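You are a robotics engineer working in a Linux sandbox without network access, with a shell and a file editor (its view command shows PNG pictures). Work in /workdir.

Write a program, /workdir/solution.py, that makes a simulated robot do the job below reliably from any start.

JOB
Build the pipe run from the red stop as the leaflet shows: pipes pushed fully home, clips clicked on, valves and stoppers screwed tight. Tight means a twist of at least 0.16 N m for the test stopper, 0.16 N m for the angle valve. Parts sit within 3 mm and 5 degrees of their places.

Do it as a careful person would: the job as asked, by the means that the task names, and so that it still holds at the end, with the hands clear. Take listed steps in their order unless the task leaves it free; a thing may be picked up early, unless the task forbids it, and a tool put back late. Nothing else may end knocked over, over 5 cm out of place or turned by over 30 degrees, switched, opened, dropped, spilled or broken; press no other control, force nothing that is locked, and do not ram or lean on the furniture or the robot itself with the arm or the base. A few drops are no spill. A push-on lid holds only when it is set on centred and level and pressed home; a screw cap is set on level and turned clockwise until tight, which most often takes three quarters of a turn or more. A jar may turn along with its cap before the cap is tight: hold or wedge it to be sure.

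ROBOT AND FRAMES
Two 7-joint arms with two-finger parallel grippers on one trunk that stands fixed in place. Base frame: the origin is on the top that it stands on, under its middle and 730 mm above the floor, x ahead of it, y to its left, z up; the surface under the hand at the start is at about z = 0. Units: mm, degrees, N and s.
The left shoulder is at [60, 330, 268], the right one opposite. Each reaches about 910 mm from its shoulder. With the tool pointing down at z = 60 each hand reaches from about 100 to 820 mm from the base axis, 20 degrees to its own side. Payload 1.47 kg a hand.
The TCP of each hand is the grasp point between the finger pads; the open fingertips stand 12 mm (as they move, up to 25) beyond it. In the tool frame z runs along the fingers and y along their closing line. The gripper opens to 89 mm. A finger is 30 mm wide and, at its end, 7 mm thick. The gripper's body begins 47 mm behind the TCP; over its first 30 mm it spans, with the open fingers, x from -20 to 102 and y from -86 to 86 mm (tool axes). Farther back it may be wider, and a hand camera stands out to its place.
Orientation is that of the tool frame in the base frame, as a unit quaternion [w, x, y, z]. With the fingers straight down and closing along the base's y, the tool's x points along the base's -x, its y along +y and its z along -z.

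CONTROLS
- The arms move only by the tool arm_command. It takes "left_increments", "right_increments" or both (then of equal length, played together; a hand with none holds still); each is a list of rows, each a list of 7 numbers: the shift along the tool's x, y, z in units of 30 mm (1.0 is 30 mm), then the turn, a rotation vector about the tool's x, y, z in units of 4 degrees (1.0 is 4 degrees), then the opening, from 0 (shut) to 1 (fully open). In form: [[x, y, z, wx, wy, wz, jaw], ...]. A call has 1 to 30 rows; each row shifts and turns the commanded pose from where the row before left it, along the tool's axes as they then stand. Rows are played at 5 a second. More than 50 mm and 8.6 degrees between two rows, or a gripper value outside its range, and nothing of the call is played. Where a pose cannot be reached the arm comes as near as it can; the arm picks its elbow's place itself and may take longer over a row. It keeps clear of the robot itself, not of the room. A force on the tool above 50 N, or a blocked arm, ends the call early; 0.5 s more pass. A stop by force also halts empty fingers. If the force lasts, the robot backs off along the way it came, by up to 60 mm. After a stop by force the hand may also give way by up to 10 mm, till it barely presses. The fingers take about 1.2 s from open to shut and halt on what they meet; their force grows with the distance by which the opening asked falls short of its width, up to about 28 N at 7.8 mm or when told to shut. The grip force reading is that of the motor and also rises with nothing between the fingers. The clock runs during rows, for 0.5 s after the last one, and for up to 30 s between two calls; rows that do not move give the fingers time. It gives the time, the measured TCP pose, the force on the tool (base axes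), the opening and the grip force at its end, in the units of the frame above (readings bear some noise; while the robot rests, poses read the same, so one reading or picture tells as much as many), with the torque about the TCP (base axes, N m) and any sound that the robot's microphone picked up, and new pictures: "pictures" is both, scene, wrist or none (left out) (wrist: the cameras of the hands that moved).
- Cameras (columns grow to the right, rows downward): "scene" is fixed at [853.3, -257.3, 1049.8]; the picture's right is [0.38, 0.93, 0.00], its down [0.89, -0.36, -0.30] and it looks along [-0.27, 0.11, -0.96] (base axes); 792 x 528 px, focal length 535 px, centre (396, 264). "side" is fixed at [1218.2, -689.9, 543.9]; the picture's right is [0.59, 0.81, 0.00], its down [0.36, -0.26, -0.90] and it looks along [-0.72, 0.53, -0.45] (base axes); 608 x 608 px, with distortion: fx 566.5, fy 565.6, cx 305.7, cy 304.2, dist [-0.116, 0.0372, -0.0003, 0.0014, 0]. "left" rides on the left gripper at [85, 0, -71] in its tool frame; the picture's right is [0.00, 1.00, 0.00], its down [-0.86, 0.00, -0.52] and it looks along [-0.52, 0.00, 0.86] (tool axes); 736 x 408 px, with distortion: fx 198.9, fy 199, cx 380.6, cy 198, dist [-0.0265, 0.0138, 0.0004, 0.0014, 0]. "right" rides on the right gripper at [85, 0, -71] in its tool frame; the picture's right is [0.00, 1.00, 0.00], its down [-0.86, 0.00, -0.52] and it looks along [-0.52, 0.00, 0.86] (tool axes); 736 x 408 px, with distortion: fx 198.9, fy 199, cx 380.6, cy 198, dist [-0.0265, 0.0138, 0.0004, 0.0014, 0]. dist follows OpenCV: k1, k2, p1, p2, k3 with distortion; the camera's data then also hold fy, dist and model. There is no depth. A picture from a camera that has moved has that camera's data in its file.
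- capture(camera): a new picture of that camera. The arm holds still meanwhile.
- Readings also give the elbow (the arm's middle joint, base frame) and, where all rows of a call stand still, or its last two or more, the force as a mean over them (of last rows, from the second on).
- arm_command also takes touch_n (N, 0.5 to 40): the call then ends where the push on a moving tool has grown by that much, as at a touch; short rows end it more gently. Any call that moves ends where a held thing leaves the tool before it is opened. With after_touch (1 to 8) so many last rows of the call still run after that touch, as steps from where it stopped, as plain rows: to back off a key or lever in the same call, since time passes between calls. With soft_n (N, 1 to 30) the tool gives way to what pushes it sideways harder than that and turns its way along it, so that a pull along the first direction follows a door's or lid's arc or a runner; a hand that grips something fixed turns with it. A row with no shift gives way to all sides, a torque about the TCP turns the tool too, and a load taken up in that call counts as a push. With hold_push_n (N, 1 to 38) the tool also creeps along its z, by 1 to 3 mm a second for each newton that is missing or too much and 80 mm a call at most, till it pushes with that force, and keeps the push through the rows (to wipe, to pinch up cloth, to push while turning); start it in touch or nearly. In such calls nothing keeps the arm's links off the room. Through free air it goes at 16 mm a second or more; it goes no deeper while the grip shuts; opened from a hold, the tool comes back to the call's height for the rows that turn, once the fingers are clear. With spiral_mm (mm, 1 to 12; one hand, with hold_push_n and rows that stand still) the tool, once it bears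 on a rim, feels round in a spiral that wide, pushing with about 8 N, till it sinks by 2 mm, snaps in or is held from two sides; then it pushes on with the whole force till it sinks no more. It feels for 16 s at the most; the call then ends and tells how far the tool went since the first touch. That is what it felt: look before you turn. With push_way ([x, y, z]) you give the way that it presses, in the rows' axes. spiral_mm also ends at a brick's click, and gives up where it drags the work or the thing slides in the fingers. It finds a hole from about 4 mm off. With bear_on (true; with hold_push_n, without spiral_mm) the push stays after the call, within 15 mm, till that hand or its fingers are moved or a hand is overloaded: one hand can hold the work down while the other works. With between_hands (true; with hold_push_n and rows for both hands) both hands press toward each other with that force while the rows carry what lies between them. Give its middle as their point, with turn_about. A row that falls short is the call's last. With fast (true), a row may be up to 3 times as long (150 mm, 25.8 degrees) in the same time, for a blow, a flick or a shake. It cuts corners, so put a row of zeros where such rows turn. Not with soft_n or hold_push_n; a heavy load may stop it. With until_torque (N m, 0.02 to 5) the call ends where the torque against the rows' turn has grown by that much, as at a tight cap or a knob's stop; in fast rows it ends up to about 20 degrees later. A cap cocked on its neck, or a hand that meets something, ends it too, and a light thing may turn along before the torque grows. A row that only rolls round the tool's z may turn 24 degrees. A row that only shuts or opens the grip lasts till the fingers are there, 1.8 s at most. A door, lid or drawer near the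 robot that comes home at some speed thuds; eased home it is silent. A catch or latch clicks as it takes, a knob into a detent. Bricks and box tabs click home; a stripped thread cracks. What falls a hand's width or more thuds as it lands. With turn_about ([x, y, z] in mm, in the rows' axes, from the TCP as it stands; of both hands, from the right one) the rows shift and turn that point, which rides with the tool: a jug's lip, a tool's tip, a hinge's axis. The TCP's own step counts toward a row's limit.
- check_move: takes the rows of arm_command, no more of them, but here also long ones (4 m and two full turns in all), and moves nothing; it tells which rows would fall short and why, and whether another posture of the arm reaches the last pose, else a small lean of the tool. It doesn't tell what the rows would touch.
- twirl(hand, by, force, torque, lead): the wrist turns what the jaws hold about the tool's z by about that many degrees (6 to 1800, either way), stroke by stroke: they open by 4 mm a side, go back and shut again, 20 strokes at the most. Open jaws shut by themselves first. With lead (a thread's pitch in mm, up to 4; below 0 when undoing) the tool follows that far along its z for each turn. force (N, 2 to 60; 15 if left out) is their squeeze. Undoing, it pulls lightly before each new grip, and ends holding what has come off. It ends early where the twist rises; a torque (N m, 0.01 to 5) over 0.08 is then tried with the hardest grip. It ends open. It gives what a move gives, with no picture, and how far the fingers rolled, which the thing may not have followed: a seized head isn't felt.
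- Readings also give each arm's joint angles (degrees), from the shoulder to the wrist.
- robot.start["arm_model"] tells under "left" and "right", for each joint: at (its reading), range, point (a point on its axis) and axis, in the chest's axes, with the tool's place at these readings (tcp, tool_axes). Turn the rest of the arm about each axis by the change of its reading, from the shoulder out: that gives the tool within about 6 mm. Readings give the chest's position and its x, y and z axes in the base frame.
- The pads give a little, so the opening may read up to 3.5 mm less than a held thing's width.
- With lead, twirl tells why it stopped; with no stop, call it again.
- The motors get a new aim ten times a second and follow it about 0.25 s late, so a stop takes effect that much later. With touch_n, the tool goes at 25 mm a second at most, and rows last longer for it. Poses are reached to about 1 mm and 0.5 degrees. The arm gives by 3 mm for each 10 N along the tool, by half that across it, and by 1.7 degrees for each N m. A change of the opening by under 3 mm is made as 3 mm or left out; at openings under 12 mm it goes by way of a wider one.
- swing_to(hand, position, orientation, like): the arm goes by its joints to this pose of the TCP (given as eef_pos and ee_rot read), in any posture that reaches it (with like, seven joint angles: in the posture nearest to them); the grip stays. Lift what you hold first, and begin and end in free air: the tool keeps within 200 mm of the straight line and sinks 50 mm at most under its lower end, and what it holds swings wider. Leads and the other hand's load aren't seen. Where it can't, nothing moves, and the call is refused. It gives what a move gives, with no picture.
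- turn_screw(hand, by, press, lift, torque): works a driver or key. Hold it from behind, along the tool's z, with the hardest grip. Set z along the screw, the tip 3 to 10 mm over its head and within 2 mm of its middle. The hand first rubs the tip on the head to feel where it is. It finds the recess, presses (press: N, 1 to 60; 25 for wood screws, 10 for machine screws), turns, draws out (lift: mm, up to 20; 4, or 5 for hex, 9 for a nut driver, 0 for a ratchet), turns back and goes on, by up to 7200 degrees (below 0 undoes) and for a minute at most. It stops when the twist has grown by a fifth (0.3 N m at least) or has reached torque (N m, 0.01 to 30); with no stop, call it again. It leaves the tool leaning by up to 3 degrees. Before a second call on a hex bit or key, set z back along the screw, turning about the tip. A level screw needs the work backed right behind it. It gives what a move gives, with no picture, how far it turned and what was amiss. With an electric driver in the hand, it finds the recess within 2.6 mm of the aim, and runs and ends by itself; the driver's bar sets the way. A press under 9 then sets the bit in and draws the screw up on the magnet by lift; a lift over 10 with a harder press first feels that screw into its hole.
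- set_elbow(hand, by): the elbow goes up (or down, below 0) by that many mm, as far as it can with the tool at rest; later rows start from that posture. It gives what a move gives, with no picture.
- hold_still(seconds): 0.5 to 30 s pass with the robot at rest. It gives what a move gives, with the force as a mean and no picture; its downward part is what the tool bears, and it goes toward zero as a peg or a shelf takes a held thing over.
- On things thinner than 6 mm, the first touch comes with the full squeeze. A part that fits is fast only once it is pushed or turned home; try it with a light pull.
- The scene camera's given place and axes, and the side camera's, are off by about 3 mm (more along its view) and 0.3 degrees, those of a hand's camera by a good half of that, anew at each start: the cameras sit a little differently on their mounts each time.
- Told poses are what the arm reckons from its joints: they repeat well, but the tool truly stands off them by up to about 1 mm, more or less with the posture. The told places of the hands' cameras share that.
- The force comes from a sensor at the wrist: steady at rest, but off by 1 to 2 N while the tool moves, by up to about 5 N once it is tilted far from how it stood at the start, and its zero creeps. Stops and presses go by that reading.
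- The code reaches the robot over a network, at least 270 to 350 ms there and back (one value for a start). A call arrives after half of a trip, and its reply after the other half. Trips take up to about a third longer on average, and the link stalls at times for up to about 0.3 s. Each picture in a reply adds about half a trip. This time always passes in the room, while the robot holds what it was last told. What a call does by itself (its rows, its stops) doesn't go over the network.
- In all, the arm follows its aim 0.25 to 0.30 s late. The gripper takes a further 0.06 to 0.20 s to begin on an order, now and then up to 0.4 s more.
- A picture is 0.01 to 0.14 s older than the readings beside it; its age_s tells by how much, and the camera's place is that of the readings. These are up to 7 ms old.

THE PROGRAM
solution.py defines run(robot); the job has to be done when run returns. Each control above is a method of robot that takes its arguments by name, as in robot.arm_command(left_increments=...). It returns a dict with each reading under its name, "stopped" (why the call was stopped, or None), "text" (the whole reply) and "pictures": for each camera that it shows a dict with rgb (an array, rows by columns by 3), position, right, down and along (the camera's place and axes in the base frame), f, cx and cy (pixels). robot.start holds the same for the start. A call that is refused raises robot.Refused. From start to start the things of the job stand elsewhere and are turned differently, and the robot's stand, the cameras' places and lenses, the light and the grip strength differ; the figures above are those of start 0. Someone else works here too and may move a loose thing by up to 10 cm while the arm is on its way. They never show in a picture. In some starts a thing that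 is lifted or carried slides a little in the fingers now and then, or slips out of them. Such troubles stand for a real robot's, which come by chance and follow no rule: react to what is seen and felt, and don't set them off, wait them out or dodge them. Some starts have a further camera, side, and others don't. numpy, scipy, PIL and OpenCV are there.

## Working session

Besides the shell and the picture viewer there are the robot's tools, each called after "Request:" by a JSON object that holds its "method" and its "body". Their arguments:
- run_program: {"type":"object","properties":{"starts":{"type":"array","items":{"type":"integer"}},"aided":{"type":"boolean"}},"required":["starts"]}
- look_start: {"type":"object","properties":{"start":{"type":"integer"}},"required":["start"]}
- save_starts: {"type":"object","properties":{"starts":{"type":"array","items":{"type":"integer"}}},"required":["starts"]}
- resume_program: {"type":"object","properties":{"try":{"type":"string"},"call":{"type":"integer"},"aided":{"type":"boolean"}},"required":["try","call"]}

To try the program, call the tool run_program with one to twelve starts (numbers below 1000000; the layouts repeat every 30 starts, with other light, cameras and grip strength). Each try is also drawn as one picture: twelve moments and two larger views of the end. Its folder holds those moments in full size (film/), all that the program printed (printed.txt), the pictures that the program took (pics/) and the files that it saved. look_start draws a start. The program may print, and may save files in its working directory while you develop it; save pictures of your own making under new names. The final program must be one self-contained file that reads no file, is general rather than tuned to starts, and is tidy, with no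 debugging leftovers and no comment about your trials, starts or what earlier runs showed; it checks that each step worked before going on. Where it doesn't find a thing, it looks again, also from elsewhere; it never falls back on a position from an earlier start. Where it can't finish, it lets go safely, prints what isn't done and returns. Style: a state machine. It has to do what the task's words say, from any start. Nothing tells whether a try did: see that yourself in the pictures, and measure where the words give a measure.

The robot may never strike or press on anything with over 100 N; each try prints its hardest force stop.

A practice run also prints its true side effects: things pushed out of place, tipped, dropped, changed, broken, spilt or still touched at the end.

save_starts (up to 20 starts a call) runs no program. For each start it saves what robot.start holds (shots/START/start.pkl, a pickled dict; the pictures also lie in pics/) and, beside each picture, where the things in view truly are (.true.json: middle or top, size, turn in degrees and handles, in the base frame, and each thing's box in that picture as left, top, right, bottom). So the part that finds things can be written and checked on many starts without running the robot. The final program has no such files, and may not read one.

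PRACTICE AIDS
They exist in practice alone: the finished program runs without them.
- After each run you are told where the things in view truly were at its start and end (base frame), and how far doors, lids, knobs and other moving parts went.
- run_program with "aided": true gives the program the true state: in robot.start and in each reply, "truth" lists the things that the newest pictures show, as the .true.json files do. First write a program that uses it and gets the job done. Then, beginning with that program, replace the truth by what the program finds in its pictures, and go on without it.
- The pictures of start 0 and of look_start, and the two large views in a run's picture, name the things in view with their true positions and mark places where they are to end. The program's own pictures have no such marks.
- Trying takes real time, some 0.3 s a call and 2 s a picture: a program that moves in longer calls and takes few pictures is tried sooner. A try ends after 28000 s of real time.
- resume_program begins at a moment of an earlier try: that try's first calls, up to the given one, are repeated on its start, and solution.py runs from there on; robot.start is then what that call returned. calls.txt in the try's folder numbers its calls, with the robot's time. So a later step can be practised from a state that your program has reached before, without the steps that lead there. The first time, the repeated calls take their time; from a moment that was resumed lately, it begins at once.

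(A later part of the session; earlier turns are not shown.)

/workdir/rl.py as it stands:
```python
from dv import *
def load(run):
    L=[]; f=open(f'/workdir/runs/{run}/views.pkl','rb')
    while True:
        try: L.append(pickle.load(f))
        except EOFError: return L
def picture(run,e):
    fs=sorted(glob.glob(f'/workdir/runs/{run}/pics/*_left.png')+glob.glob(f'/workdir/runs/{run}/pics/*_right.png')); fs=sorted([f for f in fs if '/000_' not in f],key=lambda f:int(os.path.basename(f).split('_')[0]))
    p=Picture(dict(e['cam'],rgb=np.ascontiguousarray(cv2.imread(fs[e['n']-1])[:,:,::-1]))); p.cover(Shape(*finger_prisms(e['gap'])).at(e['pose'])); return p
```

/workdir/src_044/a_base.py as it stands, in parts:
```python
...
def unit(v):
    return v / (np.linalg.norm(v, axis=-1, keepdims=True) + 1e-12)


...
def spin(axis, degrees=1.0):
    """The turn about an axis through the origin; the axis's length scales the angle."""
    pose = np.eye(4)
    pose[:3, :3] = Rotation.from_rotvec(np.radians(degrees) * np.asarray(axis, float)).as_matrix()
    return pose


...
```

Request:
{"method": "run_program", "body": {"starts": [213,214,215,216,217,218,219,220,221,222,223,224]}}

```text
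start 213: the program ran to its end; ended at 3144 s after 1727 calls; force stops 0; side effects: none; picture: runs/044_start213/film.png
truly, at the start (base frame, mm): brass elbow middle [418.0, -296.0, 35.0], turned 175.0 degrees; copper pipe middle [560.0, -155.0, 27.0], turned 90.0 degrees; brass tee middle [671.0, -118.0, 35.0], turned -131.0 degrees; copper pipe middle [560.0, -20.0, 27.0], turned 90.0 degrees; brass tee middle [528.0, 322.0, 35.0], turned -150.0 degrees; copper pipe middle [560.0, 115.0, 27.0], turned 90.0 degrees; brass elbow middle [387.0, 288.0, 35.0], turned -49.0 degrees; pipe clip middle [702.0, -190.0, 20.0], turned -29.0 degrees; pipe clip middle [589.0, 199.0, 20.0], turned 171.0 degrees; pipe clip middle [594.0, -167.0, 20.0], turned 14.0 degrees; test stopper middle [651.0, -362.0, 26.0], turned -137.0 degrees; angle valve middle [565.0, -386.0, 25.0], turned -89.0 degrees; angle valve middle [695.0, 295.0, 25.0], turned 77.0 degrees; test stopper middle [646.0, 122.0, 26.0], turned -177.0 degrees; leaflet middle [213.0, 38.0, 133.0], turned 98.0 degrees; mounting rail middle [465.0, -20.0, 23.0], turned 90.0 degrees
truly, at the end (base frame, mm): brass elbow middle [467.0, -206.0, 39.0], turned 90.0 degrees; copper pipe middle [466.0, -152.0, 36.0], turned 91.0 degrees; brass tee middle [466.0, -92.0, 39.0], turned -90.0 degrees; copper pipe middle [466.0, -32.0, 36.0], turned -90.0 degrees; brass tee middle [466.0, 27.0, 39.0], turned -89.0 degrees; copper pipe middle [466.0, 87.0, 36.0], turned -90.0 degrees; brass elbow middle [466.0, 141.0, 39.0], turned -90.0 degrees; pipe clip middle [466.0, -152.0, 34.0], turned 90.0 degrees; pipe clip middle [466.0, 88.0, 34.0], turned 91.0 degrees; pipe clip middle [466.0, -32.0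, 34.0], turned 90.0 degrees; test stopper middle [467.0, -212.0, 74.0], turned 28.0 degrees; angle valve middle [464.0, -89.0, 83.0], turned -150.0 degrees; angle valve middle [463.0, 29.0, 83.0], turned -115.0 degrees; test stopper middle [466.0, 147.0, 74.0], turned -14.0 degrees; kitchen scale tare button middle [255.0, 734.0, 49.0], slid to -0.0 (shut 0.0, open 2.0); kitchen scale middle [200.0, 820.0, 39.0], turned 0.0 degrees
truly, parts that move: kitchen scale tare button slides from 0 (shut) to 2 (open) mm: -0 at the start, -0 to -0 on the way, -0 at the end
pipe 3: stopped in row 3 (left hand): the held thing left the tool; the commanded pose is now the measured one
clip 1: stopped in row 15 (right hand): the held thing left the tool; the commanded pose is now the measured one
valve on tee 1: stopped in row 5 (right hand): the held thing left the tool; the commanded pose is now the measured one
stopper on elbow 1: stopped in row 10 (right hand): the held thing left the tool; the commanded pose is now the measured one
stopper on elbow 2: stopped in row 5 (right hand): the held thing left the tool; the commanded pose is now the measured one
The pipe run is built.

start 214: the program ran to its end; ended at 2608 s after 1357 calls; force stops 0; side effects: none; picture: runs/044_start214/film.png
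truly, at the start (base frame, mm): brass elbow middle [385.0, -259.0, 35.0], turned 3.0 degrees; copper pipe middle [560.0, -155.0, 27.0], turned 90.0 degrees; brass tee middle [514.0, -411.0, 35.0], turned 142.0 degrees; copper pipe middle [560.0, -20.0, 27.0], turned 90.0 degrees; brass tee middle [481.0, 398.0, 30.0], turned 35.0 degrees; copper pipe middle [560.0, 115.0, 27.0], turned 90.0 degrees; brass elbow middle [398.0, -18.0, 35.0], turned -84.0 degrees; pipe clip middle [680.0, 113.0, 20.0], turned -54.0 degrees; pipe clip middle [699.0, 21.0, 20.0], turned -8.0 degrees; pipe clip middle [598.0, 344.0, 20.0], turned -15.0 degrees; test stopper middle [536.0, -235.0, 26.0], turned -157.0 degrees; angle valve middle [708.0, -122.0, 24.0], turned -11.0 degrees; angle valve middle [670.0, 249.0, 25.0], turned 159.0 degrees; test stopper middle [649.0, 310.0, 26.0], turned -100.0 degrees; mounting rail middle [465.0, -20.0, 23.0], turned 90.0 degrees; pipe run job board middle [535.0, -20.0, 14.0], turned 90.0 degrees
truly, at the end (base frame, mm): brass elbow middle [466.0, -207.0, 39.0], turned 91.0 degrees; copper pipe middle [466.0, -153.0, 36.0], turned 90.0 degrees; brass tee middle [467.0, -93.0, 39.0], turned 90.0 degrees; copper pipe middle [466.0, -33.0, 36.0], turned -90.0 degrees; brass tee middle [466.0, 27.0, 39.0], turned 90.0 degrees; copper pipe middle [466.0, 86.0, 36.0], turned -90.0 degrees; brass elbow middle [466.0, 141.0, 39.0], turned -89.0 degrees; pipe clip middle [466.0, -33.0, 34.0], turned 90.0 degrees; pipe clip middle [466.0, -153.0, 34.0], turned -90.0 degrees; pipe clip middle [466.0, 87.0, 34.0], turned -90.0 degrees; test stopper middle [466.0, -213.0, 74.0], turned -21.0 degrees; angle valve middle [470.0, -93.0, 83.0], turned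 89.0 degrees; angle valve middle [469.0, 25.0, 83.0], turned 65.0 degrees; test stopper middle [466.0, 147.0, 74.0], turned 151.0 degrees; kitchen scale tare button middle [255.0, 734.0, 49.0], slid to -0.0 (shut 0.0, open 2.0); kitchen scale middle [200.0, 820.0, 39.0], turned 0.0 degrees
truly, parts that move: kitchen scale tare button slides from 0 (shut) to 2 (open) mm: -0 at the start, -0 to -0 on the way, -0 at the end
The pipe run is built.

start 215: the program ran to its end; ended at 3113 s after 1651 calls; force stops 0; side effects: none; picture: runs/044_start215/film.png
truly, at the start (base frame, mm): brass elbow middle [394.0, -391.0, 35.0], turned -85.0 degrees; copper pipe middle [560.0, -205.0, 27.0], turned 90.0 degrees; brass tee middle [575.0, -336.0, 35.0], turned -92.0 degrees; copper pipe middle [560.0, -70.0, 27.0], turned 90.0 degrees; brass tee middle [677.0, 311.0, 35.0], turned 93.0 degrees; copper pipe middle [560.0, 65.0, 27.0], turned 90.0 degrees; brass elbow middle [425.0, 205.0, 35.0], turned 34.0 degrees; pipe clip middle [643.0, -188.0, 20.0], turned 24.0 degrees; pipe clip middle [678.0, 34.0, 20.0], turned -128.0 degrees; pipe clip middle [644.0, 188.0, 20.0], turned -112.0 degrees; test stopper middle [699.0, -354.0, 26.0], turned -121.0 degrees; angle valve middle [642.0, -235.0, 25.0], turned 75.0 degrees; angle valve middle [443.0, 337.0, 20.0], turned 52.0 degrees; test stopper middle [585.0, 190.0, 26.0], turned 23.0 degrees; mounting rail middle [465.0, -70.0, 23.0], turned 90.0 degrees; pipe run job board middle [535.0, -70.0, 14.0], turned 90.0 degrees
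truly, at the end (base frame, mm): brass elbow middle [466.0, -256.0, 39.0], turned 91.0 degrees; copper pipe middle [466.0, -202.0, 36.0], turned 90.0 degrees; brass tee middle [467.0, -142.0, 39.0], turned -90.0 degrees; copper pipe middle [466.0, -82.0, 36.0], turned -90.0 degrees; brass tee middle [466.0, -23.0, 39.0], turned 90.0 degrees; copper pipe middle [466.0, 37.0, 36.0], turned -90.0 degrees; brass elbow middle [466.0, 91.0, 39.0], turned -88.0 degrees; pipe clip middle [466.0, -203.0, 34.0], turned -90.0 degrees; pipe clip middle [466.0, -83.0, 34.0], turned 90.0 degrees; pipe clip middle [466.0, 37.0, 34.0], turned -90.0 degrees; test stopper middle [466.0, -262.0, 74.0], turned 107.0 degrees; angle valve middle [464.0, -140.0, 83.0], turned -123.0 degrees; angle valve middle [470.0, -24.0, 83.0], turned 61.0 degrees; test stopper middle [466.0, 97.0, 74.0], turned -168.0 degrees; kitchen scale tare button middle [255.0, 684.0, 49.0], slid to -0.0 (shut 0.0, open 2.0); kitchen scale middle [200.0, 770.0, 39.0], turned 0.0 degrees
truly, parts that move: kitchen scale tare button slides from 0 (shut) to 2 (open) mm: -0 at the start, -0 to -0 on the way, -0 at the end
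elbow 1: the elbow is no longer where it was
tee 2: stopped in row 8 (left hand): the held thing left the tool; the commanded pose is now the measured one
clip 3: no clip was found
valve on tee 1: stopped in row 4 (right hand): the held thing left the tool; the commanded pose is now the measured one
The pipe run is built.

start 216: the program ran to its end; ended at 2640 s after 1433 calls; force stops 0; side effects: none; picture: runs/044_start216/film.png
truly, at the start (base frame, mm): brass elbow middle [381.0, -283.0, 35.0], turned 158.0 degrees; copper pipe middle [560.0, -155.0, 27.0], turned 90.0 degrees; brass tee middle [458.0, -415.0, 35.0], turned -138.0 degrees; copper pipe middle [560.0, -20.0, 27.0], turned 90.0 degrees; brass tee middle [651.0, 349.0, 35.0], turned -66.0 degrees; copper pipe middle [560.0, 115.0, 27.0], turned 90.0 degrees; brass elbow middle [384.0, 224.0, 35.0], turned -90.0 degrees; pipe clip middle [693.0, -202.0, 20.0], turned -126.0 degrees; pipe clip middle [549.0, 202.0, 20.0], turned 162.0 degrees; pipe clip middle [701.0, -285.0, 20.0], turned -42.0 degrees; test stopper middle [651.0, -411.0, 26.0], turned -158.0 degrees; angle valve middle [563.0, -344.0, 25.0], turned 55.0 degrees; angle valve middle [632.0, 127.0, 25.0], turned -130.0 degrees; test stopper middle [507.0, 348.0, 26.0], turned -144.0 degrees; mounting rail middle [465.0, -20.0, 23.0], turned 90.0 degrees; leaflet middle [205.0, 7.0, 133.0], turned 90.0 degrees
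truly, at the end (base frame, mm): brass elbow middle [466.0, -206.0, 39.0], turned 91.0 degrees; copper pipe middle [466.0, -152.0, 36.0], turned 91.0 degrees; brass tee middle [465.0, -92.0, 39.0], turned -91.0 degrees; copper pipe middle [466.0, -32.0, 36.0], turned -91.0 degrees; brass tee middle [466.0, 28.0, 39.0], turned -90.0 degrees; copper pipe middle [466.0, 87.0, 36.0], turned -90.0 degrees; brass elbow middle [466.0, 141.0, 39.0], turned -89.0 degrees; pipe clip middle [466.0, -33.0, 34.0], turned 89.0 degrees; pipe clip middle [466.0, 87.0, 34.0], turned -90.0 degrees; pipe clip middle [466.0, -153.0, 34.0], turned -90.0 degrees; test stopper middle [466.0, -212.0, 74.0], turned 173.0 degrees; angle valve middle [462.0, -91.0, 83.0], turned -118.0 degrees; angle valve middle [469.0, 26.0, 83.0], turned 62.0 degrees; test stopper middle [466.0, 147.0, 74.0], turned 117.0 degrees; kitchen scale tare button middle [255.0, 734.0, 49.0], slid to -0.0 (shut 0.0, open 2.0); kitchen scale middle [200.0, 820.0, 39.0], turned 0.0 degrees
truly, parts that move: kitchen scale tare button slides from 0 (shut) to 2 (open) mm: -0 at the start, -0 to -0 on the way, -0 at the end
pipe 3: stopped in row 6 (left hand): the held thing left the tool; the commanded pose is now the measured one
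The pipe run is built.

start 217: the program ran to its end; ended at 2618 s after 1406 calls; force stops 0; side effects: none; picture: runs/044_start217/film.png
truly, at the start (base frame, mm): brass elbow middle [404.0, -290.0, 35.0], turned 61.0 degrees; copper pipe middle [560.0, -105.0, 27.0], turned 90.0 degrees; brass tee middle [696.0, -297.0, 35.0], turned -176.0 degrees; copper pipe middle [560.0, 30.0, 27.0], turned 90.0 degrees; brass tee middle [674.0, 215.0, 35.0], turned 1.0 degrees; copper pipe middle [560.0, 165.0, 27.0], turned 90.0 degrees; brass elbow middle [365.0, 286.0, 35.0], turned 1.0 degrees; pipe clip middle [516.0, -37.0, 20.0], turned -6.0 degrees; pipe clip middle [668.0, -156.0, 20.0], turned -56.0 degrees; pipe clip middle [510.0, 402.0, 20.0], turned 173.0 degrees; test stopper middle [619.0, -341.0, 26.0], turned -156.0 degrees; angle valve middle [658.0, -69.0, 25.0], turned -107.0 degrees; angle valve middle [665.0, 415.0, 25.0], turned 52.0 degrees; test stopper middle [705.0, 21.0, 26.0], turned -34.0 degrees; mounting rail middle [465.0, 30.0, 23.0], turned 90.0 degrees; pipe run job board middle [535.0, 30.0, 14.0], turned 90.0 degrees
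truly, at the end (base frame, mm): brass elbow middle [466.0, -156.0, 39.0], turned 91.0 degrees; copper pipe middle [466.0, -102.0, 36.0], turned 91.0 degrees; brass tee middle [466.0, -43.0, 39.0], turned -90.0 degrees; copper pipe middle [466.0, 17.0, 36.0], turned -91.0 degrees; brass tee middle [466.0, 77.0, 39.0], turned 90.0 degrees; copper pipe middle [466.0, 137.0, 36.0], turned 90.0 degrees; brass elbow middle [466.0, 191.0, 39.0], turned -89.0 degrees; pipe clip middle [466.0, 17.0, 34.0], turned 90.0 degrees; pipe clip middle [466.0, -103.0, 35.0], turned -89.0 degrees; pipe clip middle [466.0, 137.0, 34.0], turned -90.0 degrees; test stopper middle [467.0, -162.0, 74.0], turned 160.0 degrees; angle valve middle [463.0, -41.0, 83.0], turned -122.0 degrees; angle valve middle [466.0, 80.0, 83.0], turned -180.0 degrees; test stopper middle [466.0, 197.0, 74.0], turned -98.0 degrees; kitchen scale tare button middle [255.0, 784.0, 49.0], slid to -0.0 (shut 0.0, open 2.0)
truly, parts that move: kitchen scale tare button slides from 0 (shut) to 2 (open) mm: -0 at the start, -0 to -0 on the way, -0 at the end
tee 2: the tee is no longer where it was
The pipe run is built.

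start 218: the program ran to its end; ended at 2850 s after 1553 calls; force stops 0; side effects: none; picture: runs/044_start218/film.png
truly, at the start (base frame, mm): brass elbow middle [401.0, -320.0, 35.0], turned 5.0 degrees; copper pipe middle [560.0, -155.0, 27.0], turned 90.0 degrees; brass tee middle [627.0, -391.0, 35.0], turned 67.0 degrees; copper pipe middle [560.0, -20.0, 27.0], turned 90.0 degrees; brass tee middle [434.0, 369.0, 35.0], turned 82.0 degrees; copper pipe middle [560.0, 115.0, 27.0], turned 90.0 degrees; brass elbow middle [391.0, 4.0, 35.0], turned 59.0 degrees; pipe clip middle [644.0, 241.0, 20.0], turned -112.0 degrees; pipe clip middle [706.0, 217.0, 20.0], turned -31.0 degrees; pipe clip middle [705.0, 60.0, 20.0], turned 43.0 degrees; test stopper middle [660.0, -280.0, 26.0], turned 41.0 degrees; angle valve middle [638.0, 92.0, 25.0], turned 92.0 degrees; angle valve middle [663.0, 380.0, 23.0], turned 123.0 degrees; test stopper middle [513.0, 281.0, 26.0], turned 124.0 degrees; leaflet middle [210.0, -82.0, 133.0], turned 90.0 degrees; mounting rail middle [465.0, -20.0, 23.0], turned 90.0 degrees
truly, at the end (base frame, mm): brass elbow middle [466.0, -206.0, 39.0], turned 90.0 degrees; copper pipe middle [466.0, -152.0, 36.0], turned 91.0 degrees; brass tee middle [465.0, -93.0, 39.0], turned 90.0 degrees; copper pipe middle [466.0, -33.0, 36.0], turned -91.0 degrees; brass tee middle [466.0, 27.0, 39.0], turned 90.0 degrees; copper pipe middle [466.0, 87.0, 36.0], turned -90.0 degrees; brass elbow middle [466.0, 141.0, 39.0], turned -89.0 degrees; pipe clip middle [466.0, 87.0, 34.0], turned 90.0 degrees; pipe clip middle [466.0, -33.0, 34.0], turned 90.0 degrees; pipe clip middle [466.0, -153.0, 34.0], turned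 -90.0 degrees; test stopper middle [466.0, -212.0, 74.0], turned -148.0 degrees; angle valve middle [463.0, -90.0, 83.0], turned -149.0 degrees; angle valve middle [463.0, 29.0, 83.0], turned -119.0 degrees; test stopper middle [466.0, 147.0, 74.0], turned 25.0 degrees; kitchen scale tare button middle [255.0, 734.0, 49.0], slid to -0.0 (shut 0.0, open 2.0); kitchen scale middle [200.0, 820.0, 39.0], turned 0.0 degrees
truly, parts that move: kitchen scale tare button slides from 0 (shut) to 2 (open) mm: -0 at the start, -0 to -0 on the way, -0 at the end
clip 1: the clip did not sink into its place
clip 1: the clip did not sink into its place
The pipe run is built.

start 219: the program ran to its end; ended at 2454 s after 1323 calls; force stops 0; side effects: none; picture: runs/044_start219/film.png
truly, at the start (base frame, mm): brass elbow middle [421.0, -287.0, 35.0], turned -132.0 degrees; copper pipe middle [560.0, -155.0, 27.0], turned 90.0 degrees; brass tee middle [691.0, -374.0, 35.0], turned -86.0 degrees; copper pipe middle [560.0, -20.0, 27.0], turned 90.0 degrees; brass tee middle [635.0, 129.0, 35.0], turned -70.0 degrees; copper pipe middle [560.0, 115.0, 27.0], turned 90.0 degrees; brass elbow middle [330.0, 239.0, 26.0], turned 165.0 degrees; pipe clip middle [519.0, -295.0, 20.0], turned -63.0 degrees; pipe clip middle [695.0, -189.0, 20.0], turned -55.0 degrees; pipe clip middle [703.0, 203.0, 20.0], turned 14.0 degrees; test stopper middle [611.0, -180.0, 26.0], turned -145.0 degrees; angle valve middle [525.0, -398.0, 25.0], turned 151.0 degrees; angle valve middle [701.0, 301.0, 25.0], turned -78.0 degrees; test stopper middle [572.0, 303.0, 26.0], turned -5.0 degrees; mounting rail middle [465.0, -20.0, 23.0], turned 90.0 degrees;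 pipe run job board middle [535.0, -20.0, 14.0], turned 90.0 degrees
truly, at the end (base frame, mm): brass elbow middle [466.0, -206.0, 39.0], turned 92.0 degrees; copper pipe middle [465.0, -152.0, 36.0], turned 90.0 degrees; brass tee middle [465.0, -93.0, 39.0], turned 90.0 degrees; copper pipe middle [466.0, -33.0, 36.0], turned -91.0 degrees; brass tee middle [466.0, 27.0, 39.0], turned -89.0 degrees; copper pipe middle [465.0, 87.0, 36.0], turned -90.0 degrees; brass elbow middle [465.0, 140.0, 39.0], turned -90.0 degrees; pipe clip middle [466.0, -153.0, 34.0], turned -91.0 degrees; pipe clip middle [466.0, -33.0, 34.0], turned 91.0 degrees; pipe clip middle [466.0, 87.0, 34.0], turned 91.0 degrees; test stopper middle [466.0, -212.0, 74.0], turned 147.0 degrees; angle valve middle [463.0, -90.0, 83.0], turned -151.0 degrees; angle valve middle [469.0, 25.0, 83.0], turned 62.0 degrees; test stopper middle [465.0, 146.0, 74.0], turned -72.0 degrees; kitchen scale middle [200.0, 820.0, 39.0], turned 0.0 degrees
truly, parts that move: kitchen scale tare button slides from 0 (shut) to 2 (open) mm: -0 at the start, -0 to -0 on the way, -0 at the end
valve on tee 1: stopped in row 1 (right hand): the held thing left the tool; the commanded pose is now the measured one
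The pipe run is built.

start 220: the program ran to its end; ended at 2316 s after 1244 calls; force stops 0; side effects: none; picture: runs/044_start220/film.png
truly, at the start (base frame, mm): brass elbow middle [398.0, -168.0, 35.0], turned 11.0 degrees; copper pipe middle [560.0, -155.0, 27.0], turned 90.0 degrees; brass tee middle [556.0, -358.0, 35.0], turned -134.0 degrees; copper pipe middle [560.0, -20.0, 27.0], turned 90.0 degrees; brass tee middle [668.0, 136.0, 35.0], turned 166.0 degrees; copper pipe middle [560.0, 115.0, 27.0], turned 90.0 degrees; brass elbow middle [340.0, 271.0, 31.0], turned -100.0 degrees; pipe clip middle [568.0, -257.0, 20.0], turned -113.0 degrees; pipe clip middle [669.0, -206.0, 20.0], turned -86.0 degrees; pipe clip middle [619.0, -143.0, 20.0], turned -121.0 degrees; test stopper middle [675.0, -310.0, 26.0], turned -139.0 degrees; angle valve middle [677.0, -367.0, 25.0], turned -3.0 degrees; angle valve middle [569.0, 357.0, 25.0], turned -157.0 degrees; test stopper middle [470.0, 401.0, 18.0], turned 113.0 degrees; leaflet middle [222.0, -92.0, 133.0], turned 92.0 degrees; mounting rail middle [465.0, -20.0, 23.0], turned 90.0 degrees
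truly, at the end (base frame, mm): brass elbow middle [466.0, -206.0, 39.0], turned 91.0 degrees; copper pipe middle [466.0, -152.0, 36.0], turned 90.0 degrees; brass tee middle [466.0, -93.0, 39.0], turned -90.0 degrees; copper pipe middle [466.0, -33.0, 36.0], turned -90.0 degrees; brass tee middle [466.0, 27.0, 39.0], turned 90.0 degrees; copper pipe middle [466.0, 86.0, 36.0], turned -91.0 degrees; brass elbow middle [466.0, 140.0, 39.0], turned -88.0 degrees; pipe clip middle [466.0, -153.0, 34.0], turned -90.0 degrees; pipe clip middle [466.0, -33.0, 34.0], turned 90.0 degrees; pipe clip middle [466.0, 87.0, 34.0], turned 89.0 degrees; test stopper middle [466.0, -212.0, 74.0], turned 31.0 degrees; angle valve middle [463.0, -91.0, 83.0], turned -120.0 degrees; angle valve middle [469.0, 27.0, 83.0], turned 99.0 degrees; test stopper middle [466.0, 146.0, 74.0], turned 19.0 degrees; kitchen scale middle [200.0, 820.0, 39.0], turned 0.0 degrees
truly, parts that move: kitchen scale tare button slides from 0 (shut) to 2 (open) mm: -0 at the start, -0 to -0 on the way, -0 at the end
The pipe run is built.

start 221: the program ran to its end; ended at 2553 s after 1344 calls; force stops 0; side effects: none; picture: runs/044_start221/film.png
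truly, at the start (base frame, mm): brass elbow middle [387.0, -54.0, 35.0], turned -52.0 degrees; copper pipe middle [560.0, -105.0, 27.0], turned 90.0 degrees; brass tee middle [533.0, -315.0, 35.0], turned 23.0 degrees; copper pipe middle [560.0, 30.0, 27.0], turned 90.0 degrees; brass tee middle [411.0, 447.0, 29.0], turned 93.0 degrees; copper pipe middle [560.0, 165.0, 27.0], turned 90.0 degrees; brass elbow middle [367.0, 346.0, 35.0], turned 52.0 degrees; pipe clip middle [561.0, -189.0, 20.0], turned 146.0 degrees; pipe clip middle [663.0, 130.0, 20.0], turned 79.0 degrees; pipe clip middle [709.0, 358.0, 20.0], turned 1.0 degrees; test stopper middle [504.0, -245.0, 26.0], turned 58.0 degrees; angle valve middle [657.0, -353.0, 25.0], turned -79.0 degrees; angle valve middle [678.0, 19.0, 25.0], turned -165.0 degrees; test stopper middle [597.0, 396.0, 26.0], turned 111.0 degrees; mounting rail middle [465.0, 30.0, 23.0], turned 90.0 degrees; pipe run job board middle [535.0, 30.0, 14.0], turned 90.0 degrees
truly, at the end (base frame, mm): brass elbow middle [466.0, -155.0, 39.0], turned 91.0 degrees; copper pipe middle [466.0, -102.0, 36.0], turned 91.0 degrees; brass tee middle [465.0, -42.0, 39.0], turned 90.0 degrees; copper pipe middle [466.0, 18.0, 36.0], turned -90.0 degrees; brass tee middle [466.0, 78.0, 39.0], turned -90.0 degrees; copper pipe middle [466.0, 138.0, 36.0], turned -90.0 degrees; brass elbow middle [466.0, 192.0, 39.0], turned -88.0 degrees; pipe clip middle [466.0, -102.0, 34.0], turned -90.0 degrees; pipe clip middle [466.0, 18.0, 34.0], turned 90.0 degrees; pipe clip middle [466.0, 138.0, 34.0], turned -90.0 degrees; test stopper middle [466.0, -161.0, 74.0], turned -147.0 degrees; angle valve middle [463.0, -39.0, 83.0], turned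 -148.0 degrees; angle valve middle [463.0, 80.0, 83.0], turned -120.0 degrees; test stopper middle [466.0, 198.0, 74.0], turned -94.0 degrees; kitchen scale tare button middle [255.0, 784.0, 49.0], slid to -0.0 (shut 0.0, open 2.0)
truly, parts that move: kitchen scale tare button slides from 0 (shut) to 2 (open) mm: -0 at the start, -0 to -0 on the way, -0 at the end
The pipe run is built.

start 222: the program ran to its end; ended at 2799 s after 1522 calls; force stops 0; side effects: none; picture: runs/044_start222/film.png
truly, at the start (base frame, mm): brass elbow middle [380.0, -302.0, 35.0], turned 20.0 degrees; copper pipe middle [560.0, -155.0, 27.0], turned 90.0 degrees; brass tee middle [616.0, -388.0, 35.0], turned 122.0 degrees; copper pipe middle [560.0, -20.0, 27.0], turned 90.0 degrees; brass tee middle [551.0, 360.0, 35.0], turned 32.0 degrees; copper pipe middle [560.0, 115.0, 27.0], turned 90.0 degrees; brass elbow middle [394.0, 293.0, 35.0], turned -74.0 degrees; pipe clip middle [623.0, 30.0, 20.0], turned -129.0 degrees; pipe clip middle [685.0, -247.0, 20.0], turned -164.0 degrees; pipe clip middle [547.0, 198.0, 20.0], turned 166.0 degrees; test stopper middle [635.0, -189.0, 26.0], turned -145.0 degrees; angle valve middle [543.0, -416.0, 24.0], turned -134.0 degrees; angle valve middle [688.0, 112.0, 25.0], turned -136.0 degrees; test stopper middle [685.0, 276.0, 26.0], turned 96.0 degrees; leaflet middle [221.0, 75.0, 133.0], turned 93.0 degrees; mounting rail middle [465.0, -20.0, 23.0], turned 90.0 degrees
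truly, at the end (base frame, mm): brass elbow middle [466.0, -206.0, 39.0], turned 91.0 degrees; copper pipe middle [465.0, -152.0, 36.0], turned 90.0 degrees; brass tee middle [465.0, -92.0, 39.0], turned 89.0 degrees; copper pipe middle [466.0, -33.0, 36.0], turned -90.0 degrees; brass tee middle [466.0, 27.0, 39.0], turned 90.0 degrees; copper pipe middle [466.0, 87.0, 36.0], turned -90.0 degrees; brass elbow middle [466.0, 141.0, 39.0], turned -89.0 degrees; pipe clip middle [466.0, -32.0, 34.0], turned 90.0 degrees; pipe clip middle [466.0, -152.0, 34.0], turned -89.0 degrees; pipe clip middle [466.0, 88.0, 34.0], turned -90.0 degrees; test stopper middle [466.0, -212.0, 74.0], turned -162.0 degrees; angle valve middle [464.0, -89.0, 83.0], turned -153.0 degrees; angle valve middle [466.0, 31.0, 83.0], turned -178.0 degrees; test stopper middle [465.0, 147.0, 74.0], turned -9.0 degrees; kitchen scale middle [200.0, 820.0, 39.0], turned 0.0 degrees
truly, parts that move: kitchen scale tare button slides from 0 (shut) to 2 (open) mm: -0 at the start, -0 to -0 on the way, -0 at the end
clip 1: the clip did not sink into its place
clip 1: stopped in row 5 (right hand): the held thing left the tool; the commanded pose is now the measured one
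clip 1: stopped in row 20 (right hand): the held thing left the tool; the commanded pose is now the measured one
The pipe run is built.

start 223: the program ran to its end; ended at 2807 s after 1473 calls; force stops 0; side effects: none; picture: runs/044_start223/film.png
truly, at the start (base frame, mm): brass elbow middle [372.0, -238.0, 35.0], turned 119.0 degrees; copper pipe middle [560.0, -55.0, 27.0], turned 90.0 degrees; brass tee middle [545.0, -244.0, 35.0], turned 60.0 degrees; copper pipe middle [560.0, 80.0, 27.0], turned 90.0 degrees; brass tee middle [677.0, 442.0, 35.0], turned 77.0 degrees; copper pipe middle [560.0, 215.0, 27.0], turned 90.0 degrees; brass elbow middle [341.0, 365.0, 32.0], turned -7.0 degrees; pipe clip middle [674.0, -27.0, 20.0], turned -152.0 degrees; pipe clip middle [685.0, -90.0, 20.0], turned 63.0 degrees; pipe clip middle [651.0, 102.0, 20.0], turned 126.0 degrees; test stopper middle [465.0, -320.0, 25.0], turned 7.0 degrees; angle valve middle [696.0, -213.0, 25.0], turned 157.0 degrees; angle valve middle [662.0, 261.0, 25.0], turned 56.0 degrees; test stopper middle [520.0, 261.0, 26.0], turned -177.0 degrees; kitchen scale tare button middle [255.0, 834.0, 49.0], slid to -0.0 (shut 0.0, open 2.0); mounting rail middle [465.0, 80.0, 23.0], turned 90.0 degrees
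truly, at the end (base frame, mm): brass elbow middle [466.0, -106.0, 39.0], turned 91.0 degrees; copper pipe middle [466.0, -52.0, 36.0], turned 90.0 degrees; brass tee middle [466.0, 8.0, 39.0], turned 90.0 degrees; copper pipe middle [466.0, 68.0, 36.0], turned -91.0 degrees; brass tee middle [467.0, 128.0, 39.0], turned 90.0 degrees; copper pipe middle [466.0, 187.0, 36.0], turned -90.0 degrees; brass elbow middle [466.0, 241.0, 39.0], turned -89.0 degrees; pipe clip middle [466.0, 68.0, 34.0], turned -90.0 degrees; pipe clip middle [466.0, -52.0, 34.0], turned -90.0 degrees; pipe clip middle [466.0, 188.0, 34.0], turned 90.0 degrees; test stopper middle [466.0, -112.0, 74.0], turned 166.0 degrees; angle valve middle [469.0, 10.0, 83.0], turned 122.0 degrees; angle valve middle [470.0, 126.0, 83.0], turned 65.0 degrees; test stopper middle [466.0, 247.0, 74.0], turned 179.0 degrees; kitchen scale tare button middle [255.0, 834.0, 49.0], slid to -0.0 (shut 0.0, open 2.0)
truly, parts that move: kitchen scale tare button slides from 0 (shut) to 2 (open) mm: -0 at the start, -0 to -0 on the way, -0 at the end
The pipe run is built.

start 224: the program ran to its end; ended at 2780 s after 1466 calls; force stops 0; side effects: none; picture: runs/044_start224/film.png
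truly, at the start (base frame, mm): brass elbow middle [445.0, -311.0, 35.0], turned 64.0 degrees; copper pipe middle [560.0, -155.0, 27.0], turned 90.0 degrees; brass tee middle [633.0, -135.0, 35.0], turned -71.0 degrees; copper pipe middle [560.0, -20.0, 27.0], turned 90.0 degrees; brass tee middle [600.0, 374.0, 35.0], turned 22.0 degrees; copper pipe middle [560.0, 115.0, 27.0], turned 90.0 degrees; brass elbow middle [408.0, 257.0, 35.0], turned -46.0 degrees; pipe clip middle [621.0, 89.0, 20.0], turned 22.0 degrees; pipe clip middle [653.0, 159.0, 20.0], turned -113.0 degrees; pipe clip middle [697.0, 77.0, 20.0], turned -65.0 degrees; test stopper middle [537.0, -242.0, 26.0], turned -80.0 degrees; angle valve middle [692.0, -215.0, 29.0], turned 35.0 degrees; angle valve middle [715.0, 301.0, 22.0], turned -47.0 degrees; test stopper middle [699.0, 208.0, 26.0], turned -151.0 degrees; leaflet middle [207.0, 13.0, 133.0], turned 98.0 degrees; mounting rail middle [465.0, -20.0, 23.0], turned 90.0 degrees
truly, at the end (base frame, mm): brass elbow middle [466.0, -206.0, 39.0], turned 91.0 degrees; copper pipe middle [466.0, -152.0, 36.0], turned 90.0 degrees; brass tee middle [467.0, 28.0, 39.0], turned -90.0 degrees; copper pipe middle [466.0, -32.0, 36.0], turned -90.0 degrees; brass tee middle [466.0, -91.0, 39.0], turned -90.0 degrees; copper pipe middle [467.0, 88.0, 36.0], turned -90.0 degrees; brass elbow middle [466.0, 142.0, 39.0], turned -88.0 degrees; pipe clip middle [466.0, -32.0, 34.0], turned -90.0 degrees; pipe clip middle [466.0, 88.0, 34.0], turned -90.0 degrees; pipe clip middle [466.0, -152.0, 34.0], turned -89.0 degrees; test stopper middle [466.0, -212.0, 74.0], turned -5.0 degrees; angle valve middle [467.0, -88.0, 83.0], turned 152.0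 degrees; angle valve middle [470.0, 26.0, 83.0], turned 63.0 degrees; test stopper middle [466.0, 148.0, 74.0], turned 108.0 degrees; kitchen scale tare button middle [255.0, 734.0, 49.0], slid to -0.0 (shut 0.0, open 2.0); kitchen scale middle [200.0, 820.0, 39.0], turned 0.0 degrees
truly, parts that move: kitchen scale tare button slides from 0 (shut) to 2 (open) mm: -0 at the start, -0 to -0 on the way, -0 at the end
tee 2: no tee was found
The pipe run is built.
```

```bash
cd /workdir; cmp solution.py /tmp/final_044.py && cmp solution.py runs/044_start213/solution.py && echo same; ls runs/044_start213 runs/044_start213/film; grep -n "twirl" runs/044_start213/calls.txt | cut -c1-260; for r in runs/044_*; do echo $r twirls $(grep -c twirl $r/calls.txt); done; grep -h "twirl" runs/043_*/log.txt | cut -c1-260 | head -8
```

```text
same
runs/044_start213:
calls.txt
film
film.png
pics
printed.txt
solution.py

runs/044_start213/film:
00_0s.png
01_96s.png
02_188s.png
03_421s.png
04_719s.png
05_944s.png
06_1369s.png
07_1773s.png
08_2073s.png
09_2548s.png
10_2752s.png
11_3144s.png
1295:1295 2155.8 s twirl
1410:1410 2420.1 s twirl
1411:1411 2444.2 s twirl
1536:1536 2716.9 s twirl
1537:1537 2741.9 s twirl
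1671:1671 3035.8 s twirl
1672:1672 3059.1 s twirl
runs/044_start213 twirls 7
runs/044_start214 twirls 7
runs/044_start215 twirls 7
runs/044_start216 twirls 6
runs/044_start217 twirls 6
runs/044_start218 twirls 7
runs/044_start219 twirls 5
runs/044_start220 twirls 7
runs/044_start221 twirls 5
runs/044_start222 twirls 5
runs/044_start223 twirls 6
runs/044_start224 twirls 7
  twirl fingers rolled: 1075.0 | strokes: 8 | stopped: the twist at the wrist rose to the torque asked for [466.2 -93.9 131.1]
  twirl fingers rolled: 1000.0 | strokes: 7 [465.5  29.4 122.7]
  twirl fingers rolled: 93.0 | strokes: 3 | stopped: the twist at the wrist rose to the torque asked for [464.8  30.5 122.8]
  twirl fingers rolled: 950.0 | strokes: 6 [ 467.5 -212.5   99. ]
  twirl fingers rolled: 109.0 | strokes: 3 | stopped: the twist at the wrist rose to the torque asked for [ 466.7 -212.1   98.7]
  twirl fingers rolled: 1069.0 | strokes: 8 | stopped: the twist at the wrist rose to the torque asked for [465.1 147.8  90.3]
  twirl fingers rolled: 1076.0 | strokes: 8 | stopped: the twist at the wrist rose to the torque asked for [466.  -93.4 119.2]
  twirl fingers rolled: 1000.0 | strokes: 7 [467.5  28.8 122.2]
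```

View /workdir/runs/044_start213/film.png

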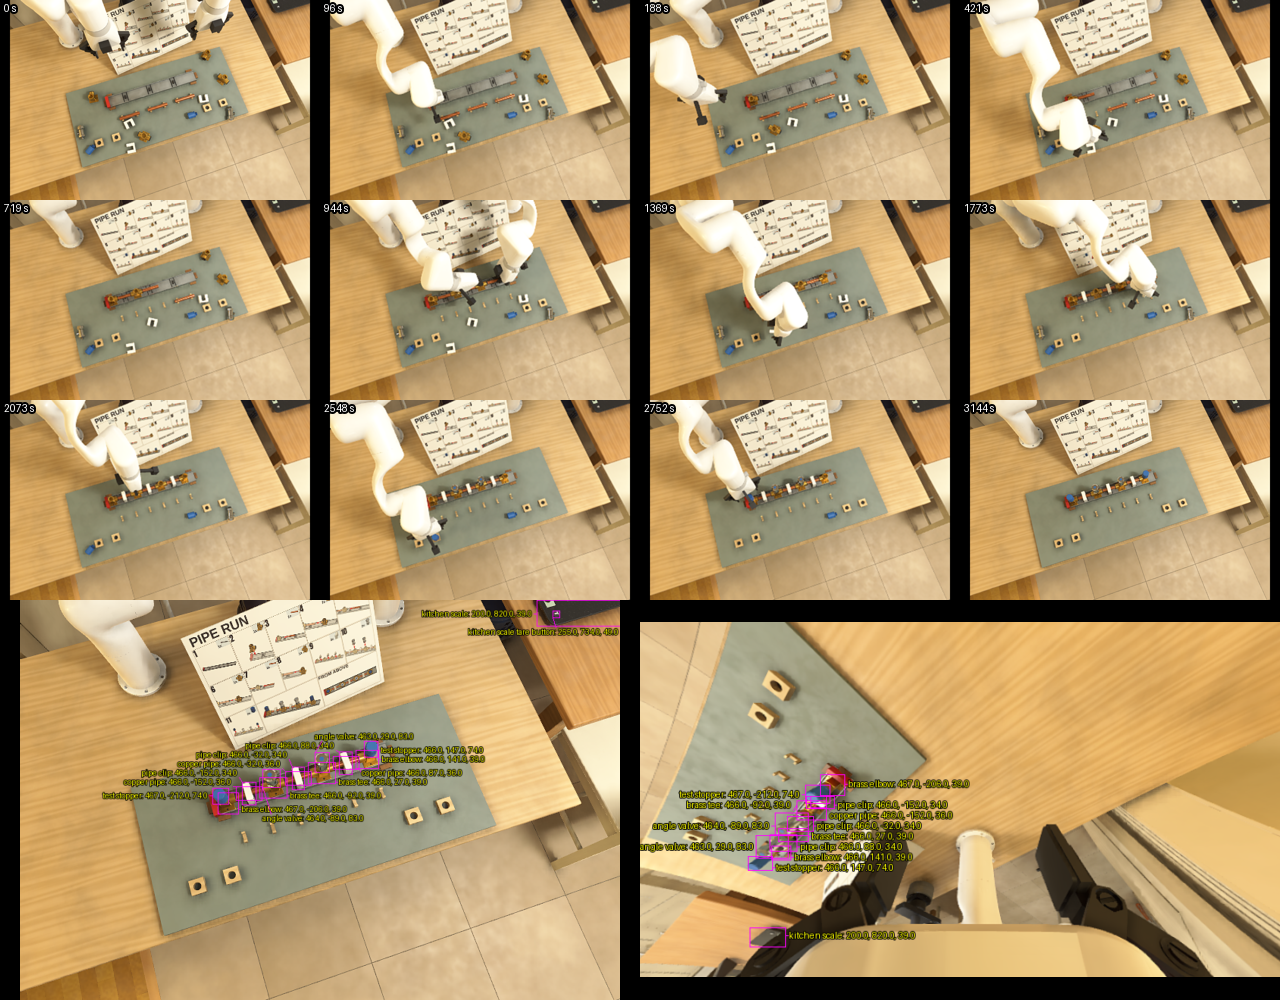

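```bash
cd /workdir; export OMP_NUM_THREADS=1 OPENBLAS_NUM_THREADS=1; echo "clip presses:"; for r in runs/04[023]*; do grep -A3 "DRIVE clip" $r/log.txt | grep pressed; done | awk '{print $NF}' | sort | uniq -c; for r in runs/04[023]*; do grep -A5 "DRIVE clip" $r/log.txt | grep -A2 "snaps 0" | sed "s#^#$r #"; done | cut -c1-200; cat > /tmp/u16.py <<'E'
import sys; sys.path.insert(0,'/workdir')
from rl import *
import collections
c=collections.Counter()
for run in sorted(r for r in os.listdir('runs') if r[:3] in ('040','042','043')):
    L=load(run)
    for e in L[-40:]:
        for t in e['truth']:
            if 'clip' in t['name'] and abs(t['centre'][0]-466)<3: c[(t['centre'][2],t['tilt'],tuple(t['foot_top_z']))]+=1
print(c)
import pickle; d=pickle.load(open('leaflets.pkl','rb')); print(type(d), len(d), (list(d.items())[0] if isinstance(d,dict) else d[0]))
E
python /tmp/u16.py | cut -c1-900; ls v pics pr | head -40
```

```text
clip presses:
    102 1
Counter({(34.0, 0, (16.0, 52.0)): 4080})
<class 'dict'> 30 (1, array([[ -0.05233596,  -0.99862953,   0.        , 313.37460243],
       [  0.99862953,  -0.05233596,   0.        , -17.21126   ],
       [  0.        ,   0.        ,   1.        ,   0.        ],
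       [  0.        ,   0.        ,   0.        ,   1.        ]]))
pr

pics:

v:
a.png
b.png
sc0.jpg
sc1.jpg
sc2.jpg
sc3.jpg
sc4.jpg
```

```bash
cd /workdir; export OMP_NUM_THREADS=1 OPENBLAS_NUM_THREADS=1; cat > /tmp/u17.py <<'E'
import sys; sys.path.insert(0,'/workdir')
from rl import *
run='043_start142'; L=load(run)
lf=[t for e in L for t in e['truth'] if 'leaflet' in t['name']][0]; print(lf)
c=np.array(lf['centre']); R=spin(Z,lf['yaw']-90)[:3,:3]
# sheet: from the lower front edge up and back
best=[]
for e in L:
    cam=e['cam']; eye=np.array(cam['position']); d=c-eye; 
    best.append((np.linalg.norm(d)/max(0.05,unit(d)@cam['along'])**.5/max(.05,abs(unit(d)@unit(R@np.array([.9,0,.45])))),e['n']))
best.sort(); print(best[:8])
ims=[cv2.resize(picture(run,L[n-1]).rgb[:,:,::-1],None,fx=1.3,fy=1.3,interpolation=cv2.INTER_CUBIC) for _,n in best[:4]]
cv2.imwrite('/tmp/a.png',np.vstack([np.hstack(ims[:2]),np.hstack(ims[2:])]))
E
python /tmp/u17.py
```

```text
{'name': 'leaflet', 'centre': [216.0, 39.0, 133.0], 'size': [420.0, 193.0, 265.0], 'yaw': 83.0, 'tilt': 0, 'foot_top_z': [0.0, 265.0]}
[(np.float64(317.1059793514779), 160), (np.float64(320.74659695956046), 47), (np.float64(326.3769121093735), 123), (np.float64(329.96155834547113), 64), (np.float64(332.1433149765566), 37), (np.float64(332.79364367941395), 149), (np.float64(378.1079243409551), 77), (np.float64(387.9316296996742), 105)]
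```

View /tmp/a.png

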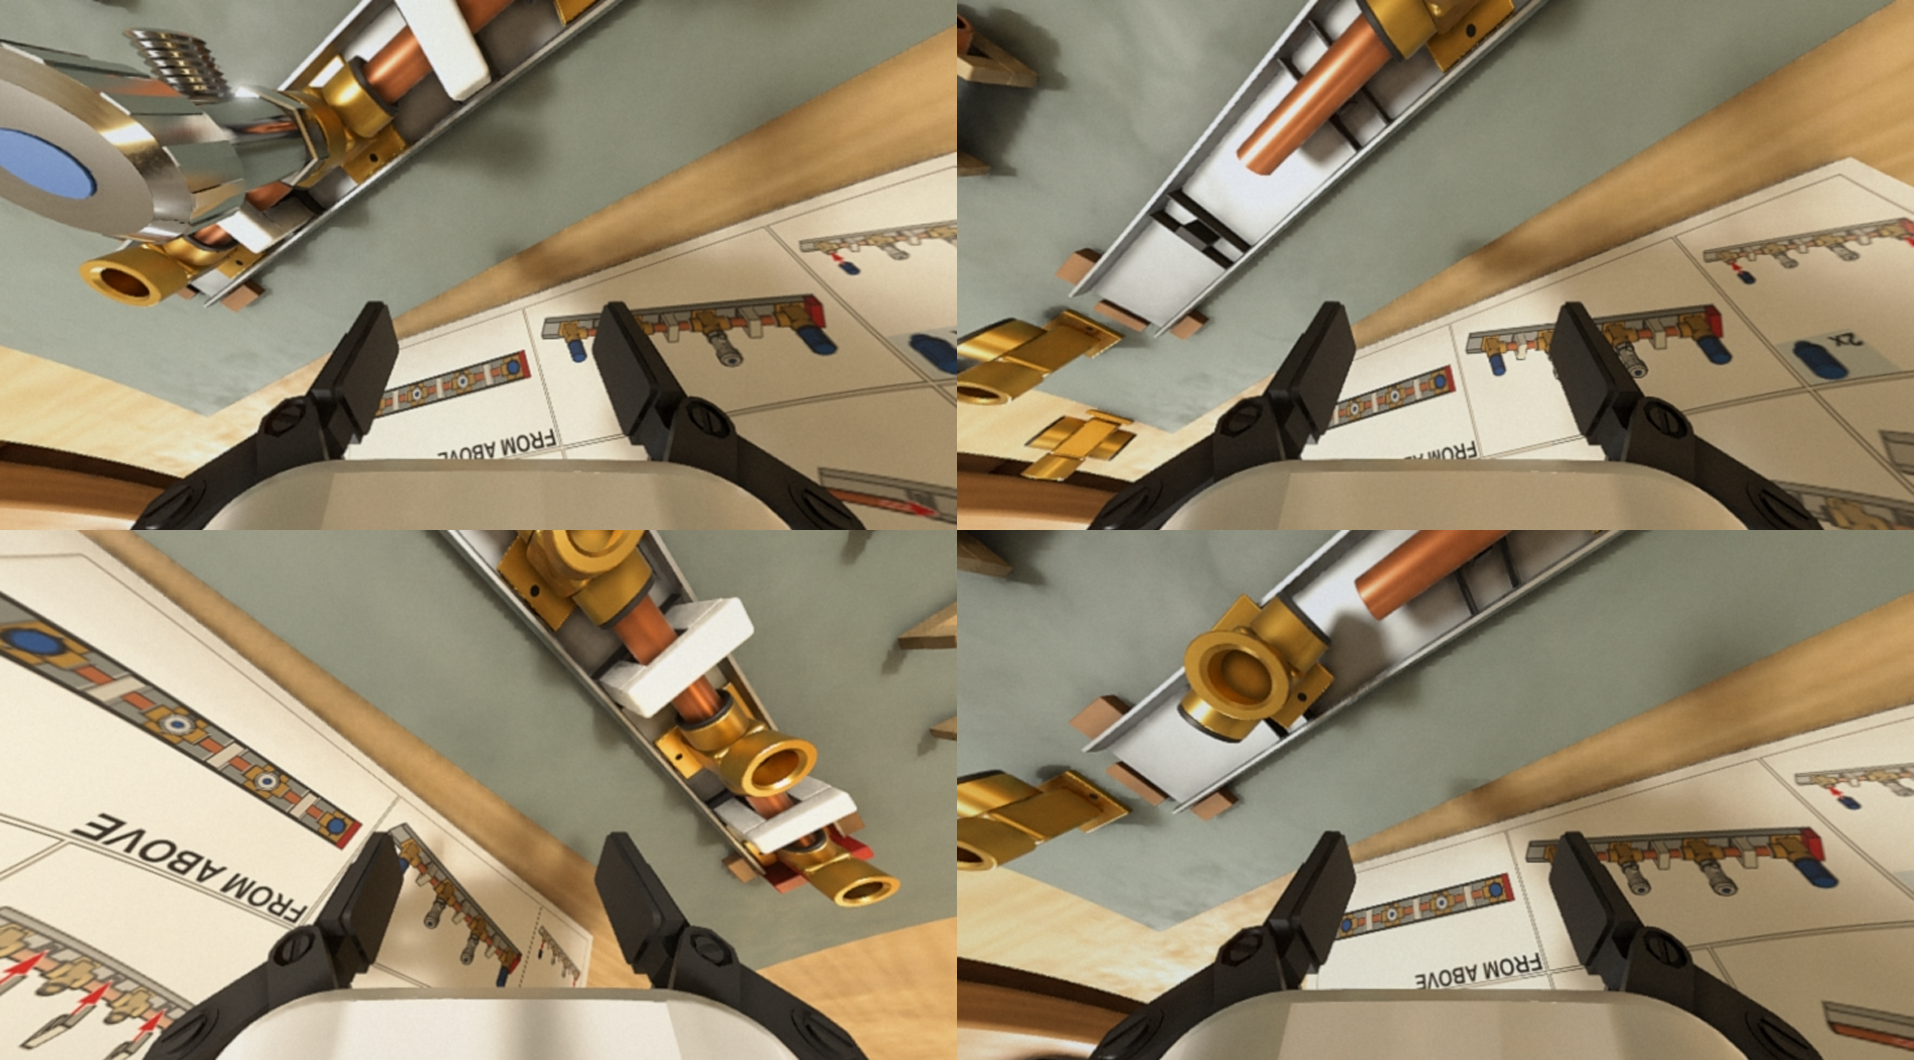

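```bash
cd /workdir; export OMP_NUM_THREADS=1 OPENBLAS_NUM_THREADS=1; cat > /tmp/u18.py <<'E'
import sys; sys.path.insert(0,'/workdir')
from rl import *
run='043_start142'; L=load(run)
a=cv2.resize(picture(run,L[122]).rgb[20:270,0:440,::-1],None,fx=4,fy=4,interpolation=cv2.INTER_CUBIC)
cv2.imwrite('/tmp/a.png',a[::-1,::-1])
E
python /tmp/u18.py; head -3 runs/044_start217/calls.txt; grep -n capture runs/044_start217/calls.txt | sed -n 68,100p | tr '\n' ';'; ls runs/044_start217/pics | sed -n 1,8p; ls runs/044_start217/film
```

```text
1 2.8 s swing_to
2 5.7 s swing_to
3 6.9 s arm_command
644:644 1004.1 s capture;647:647 1007.5 s capture;650:650 1010.6 s capture;653:653 1016.8 s capture;663:663 1034.6 s capture;692:692 1077.3 s capture;695:695 1082.2 s capture;698:698 1085.4 s capture;702:702 1093.9 s capture;705:705 1097.2 s capture;708:708 1100.4 s capture;711:711 1105.2 s capture;714:714 1108.5 s capture;717:717 1111.8 s capture;722:722 1121.9 s capture;738:738 1153.9 s capture;768:768 1203.5 s capture;771:771 1208.2 s capture;774:774 1211.6 s capture;777:777 1217.3 s capture;780:780 1222.0 s capture;783:783 1225.4 s capture;790:790 1244.1 s capture;801:801 1265.8 s capture;811:811 1284.4 s capture;814:814 1287.6 s capture;817:817 1292.5 s capture;822:822 1301.8 s capture;836:836 1329.6 s capture;867:867 1378.2 s capture;870:870 1381.3 s capture;873:873 1385.3 s capture;876:876 1390.8 s capture;000_left.json
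000_left.png
000_right.json
000_right.png
000_scene.json
000_scene.png
000_side.json
000_side.png
00_0s.png
01_51s.png
02_134s.png
03_215s.png
04_414s.png
05_631s.png
06_835s.png
07_1028s.png
08_1406s.png
09_1790s.png
10_2340s.png
11_2618s.png
```

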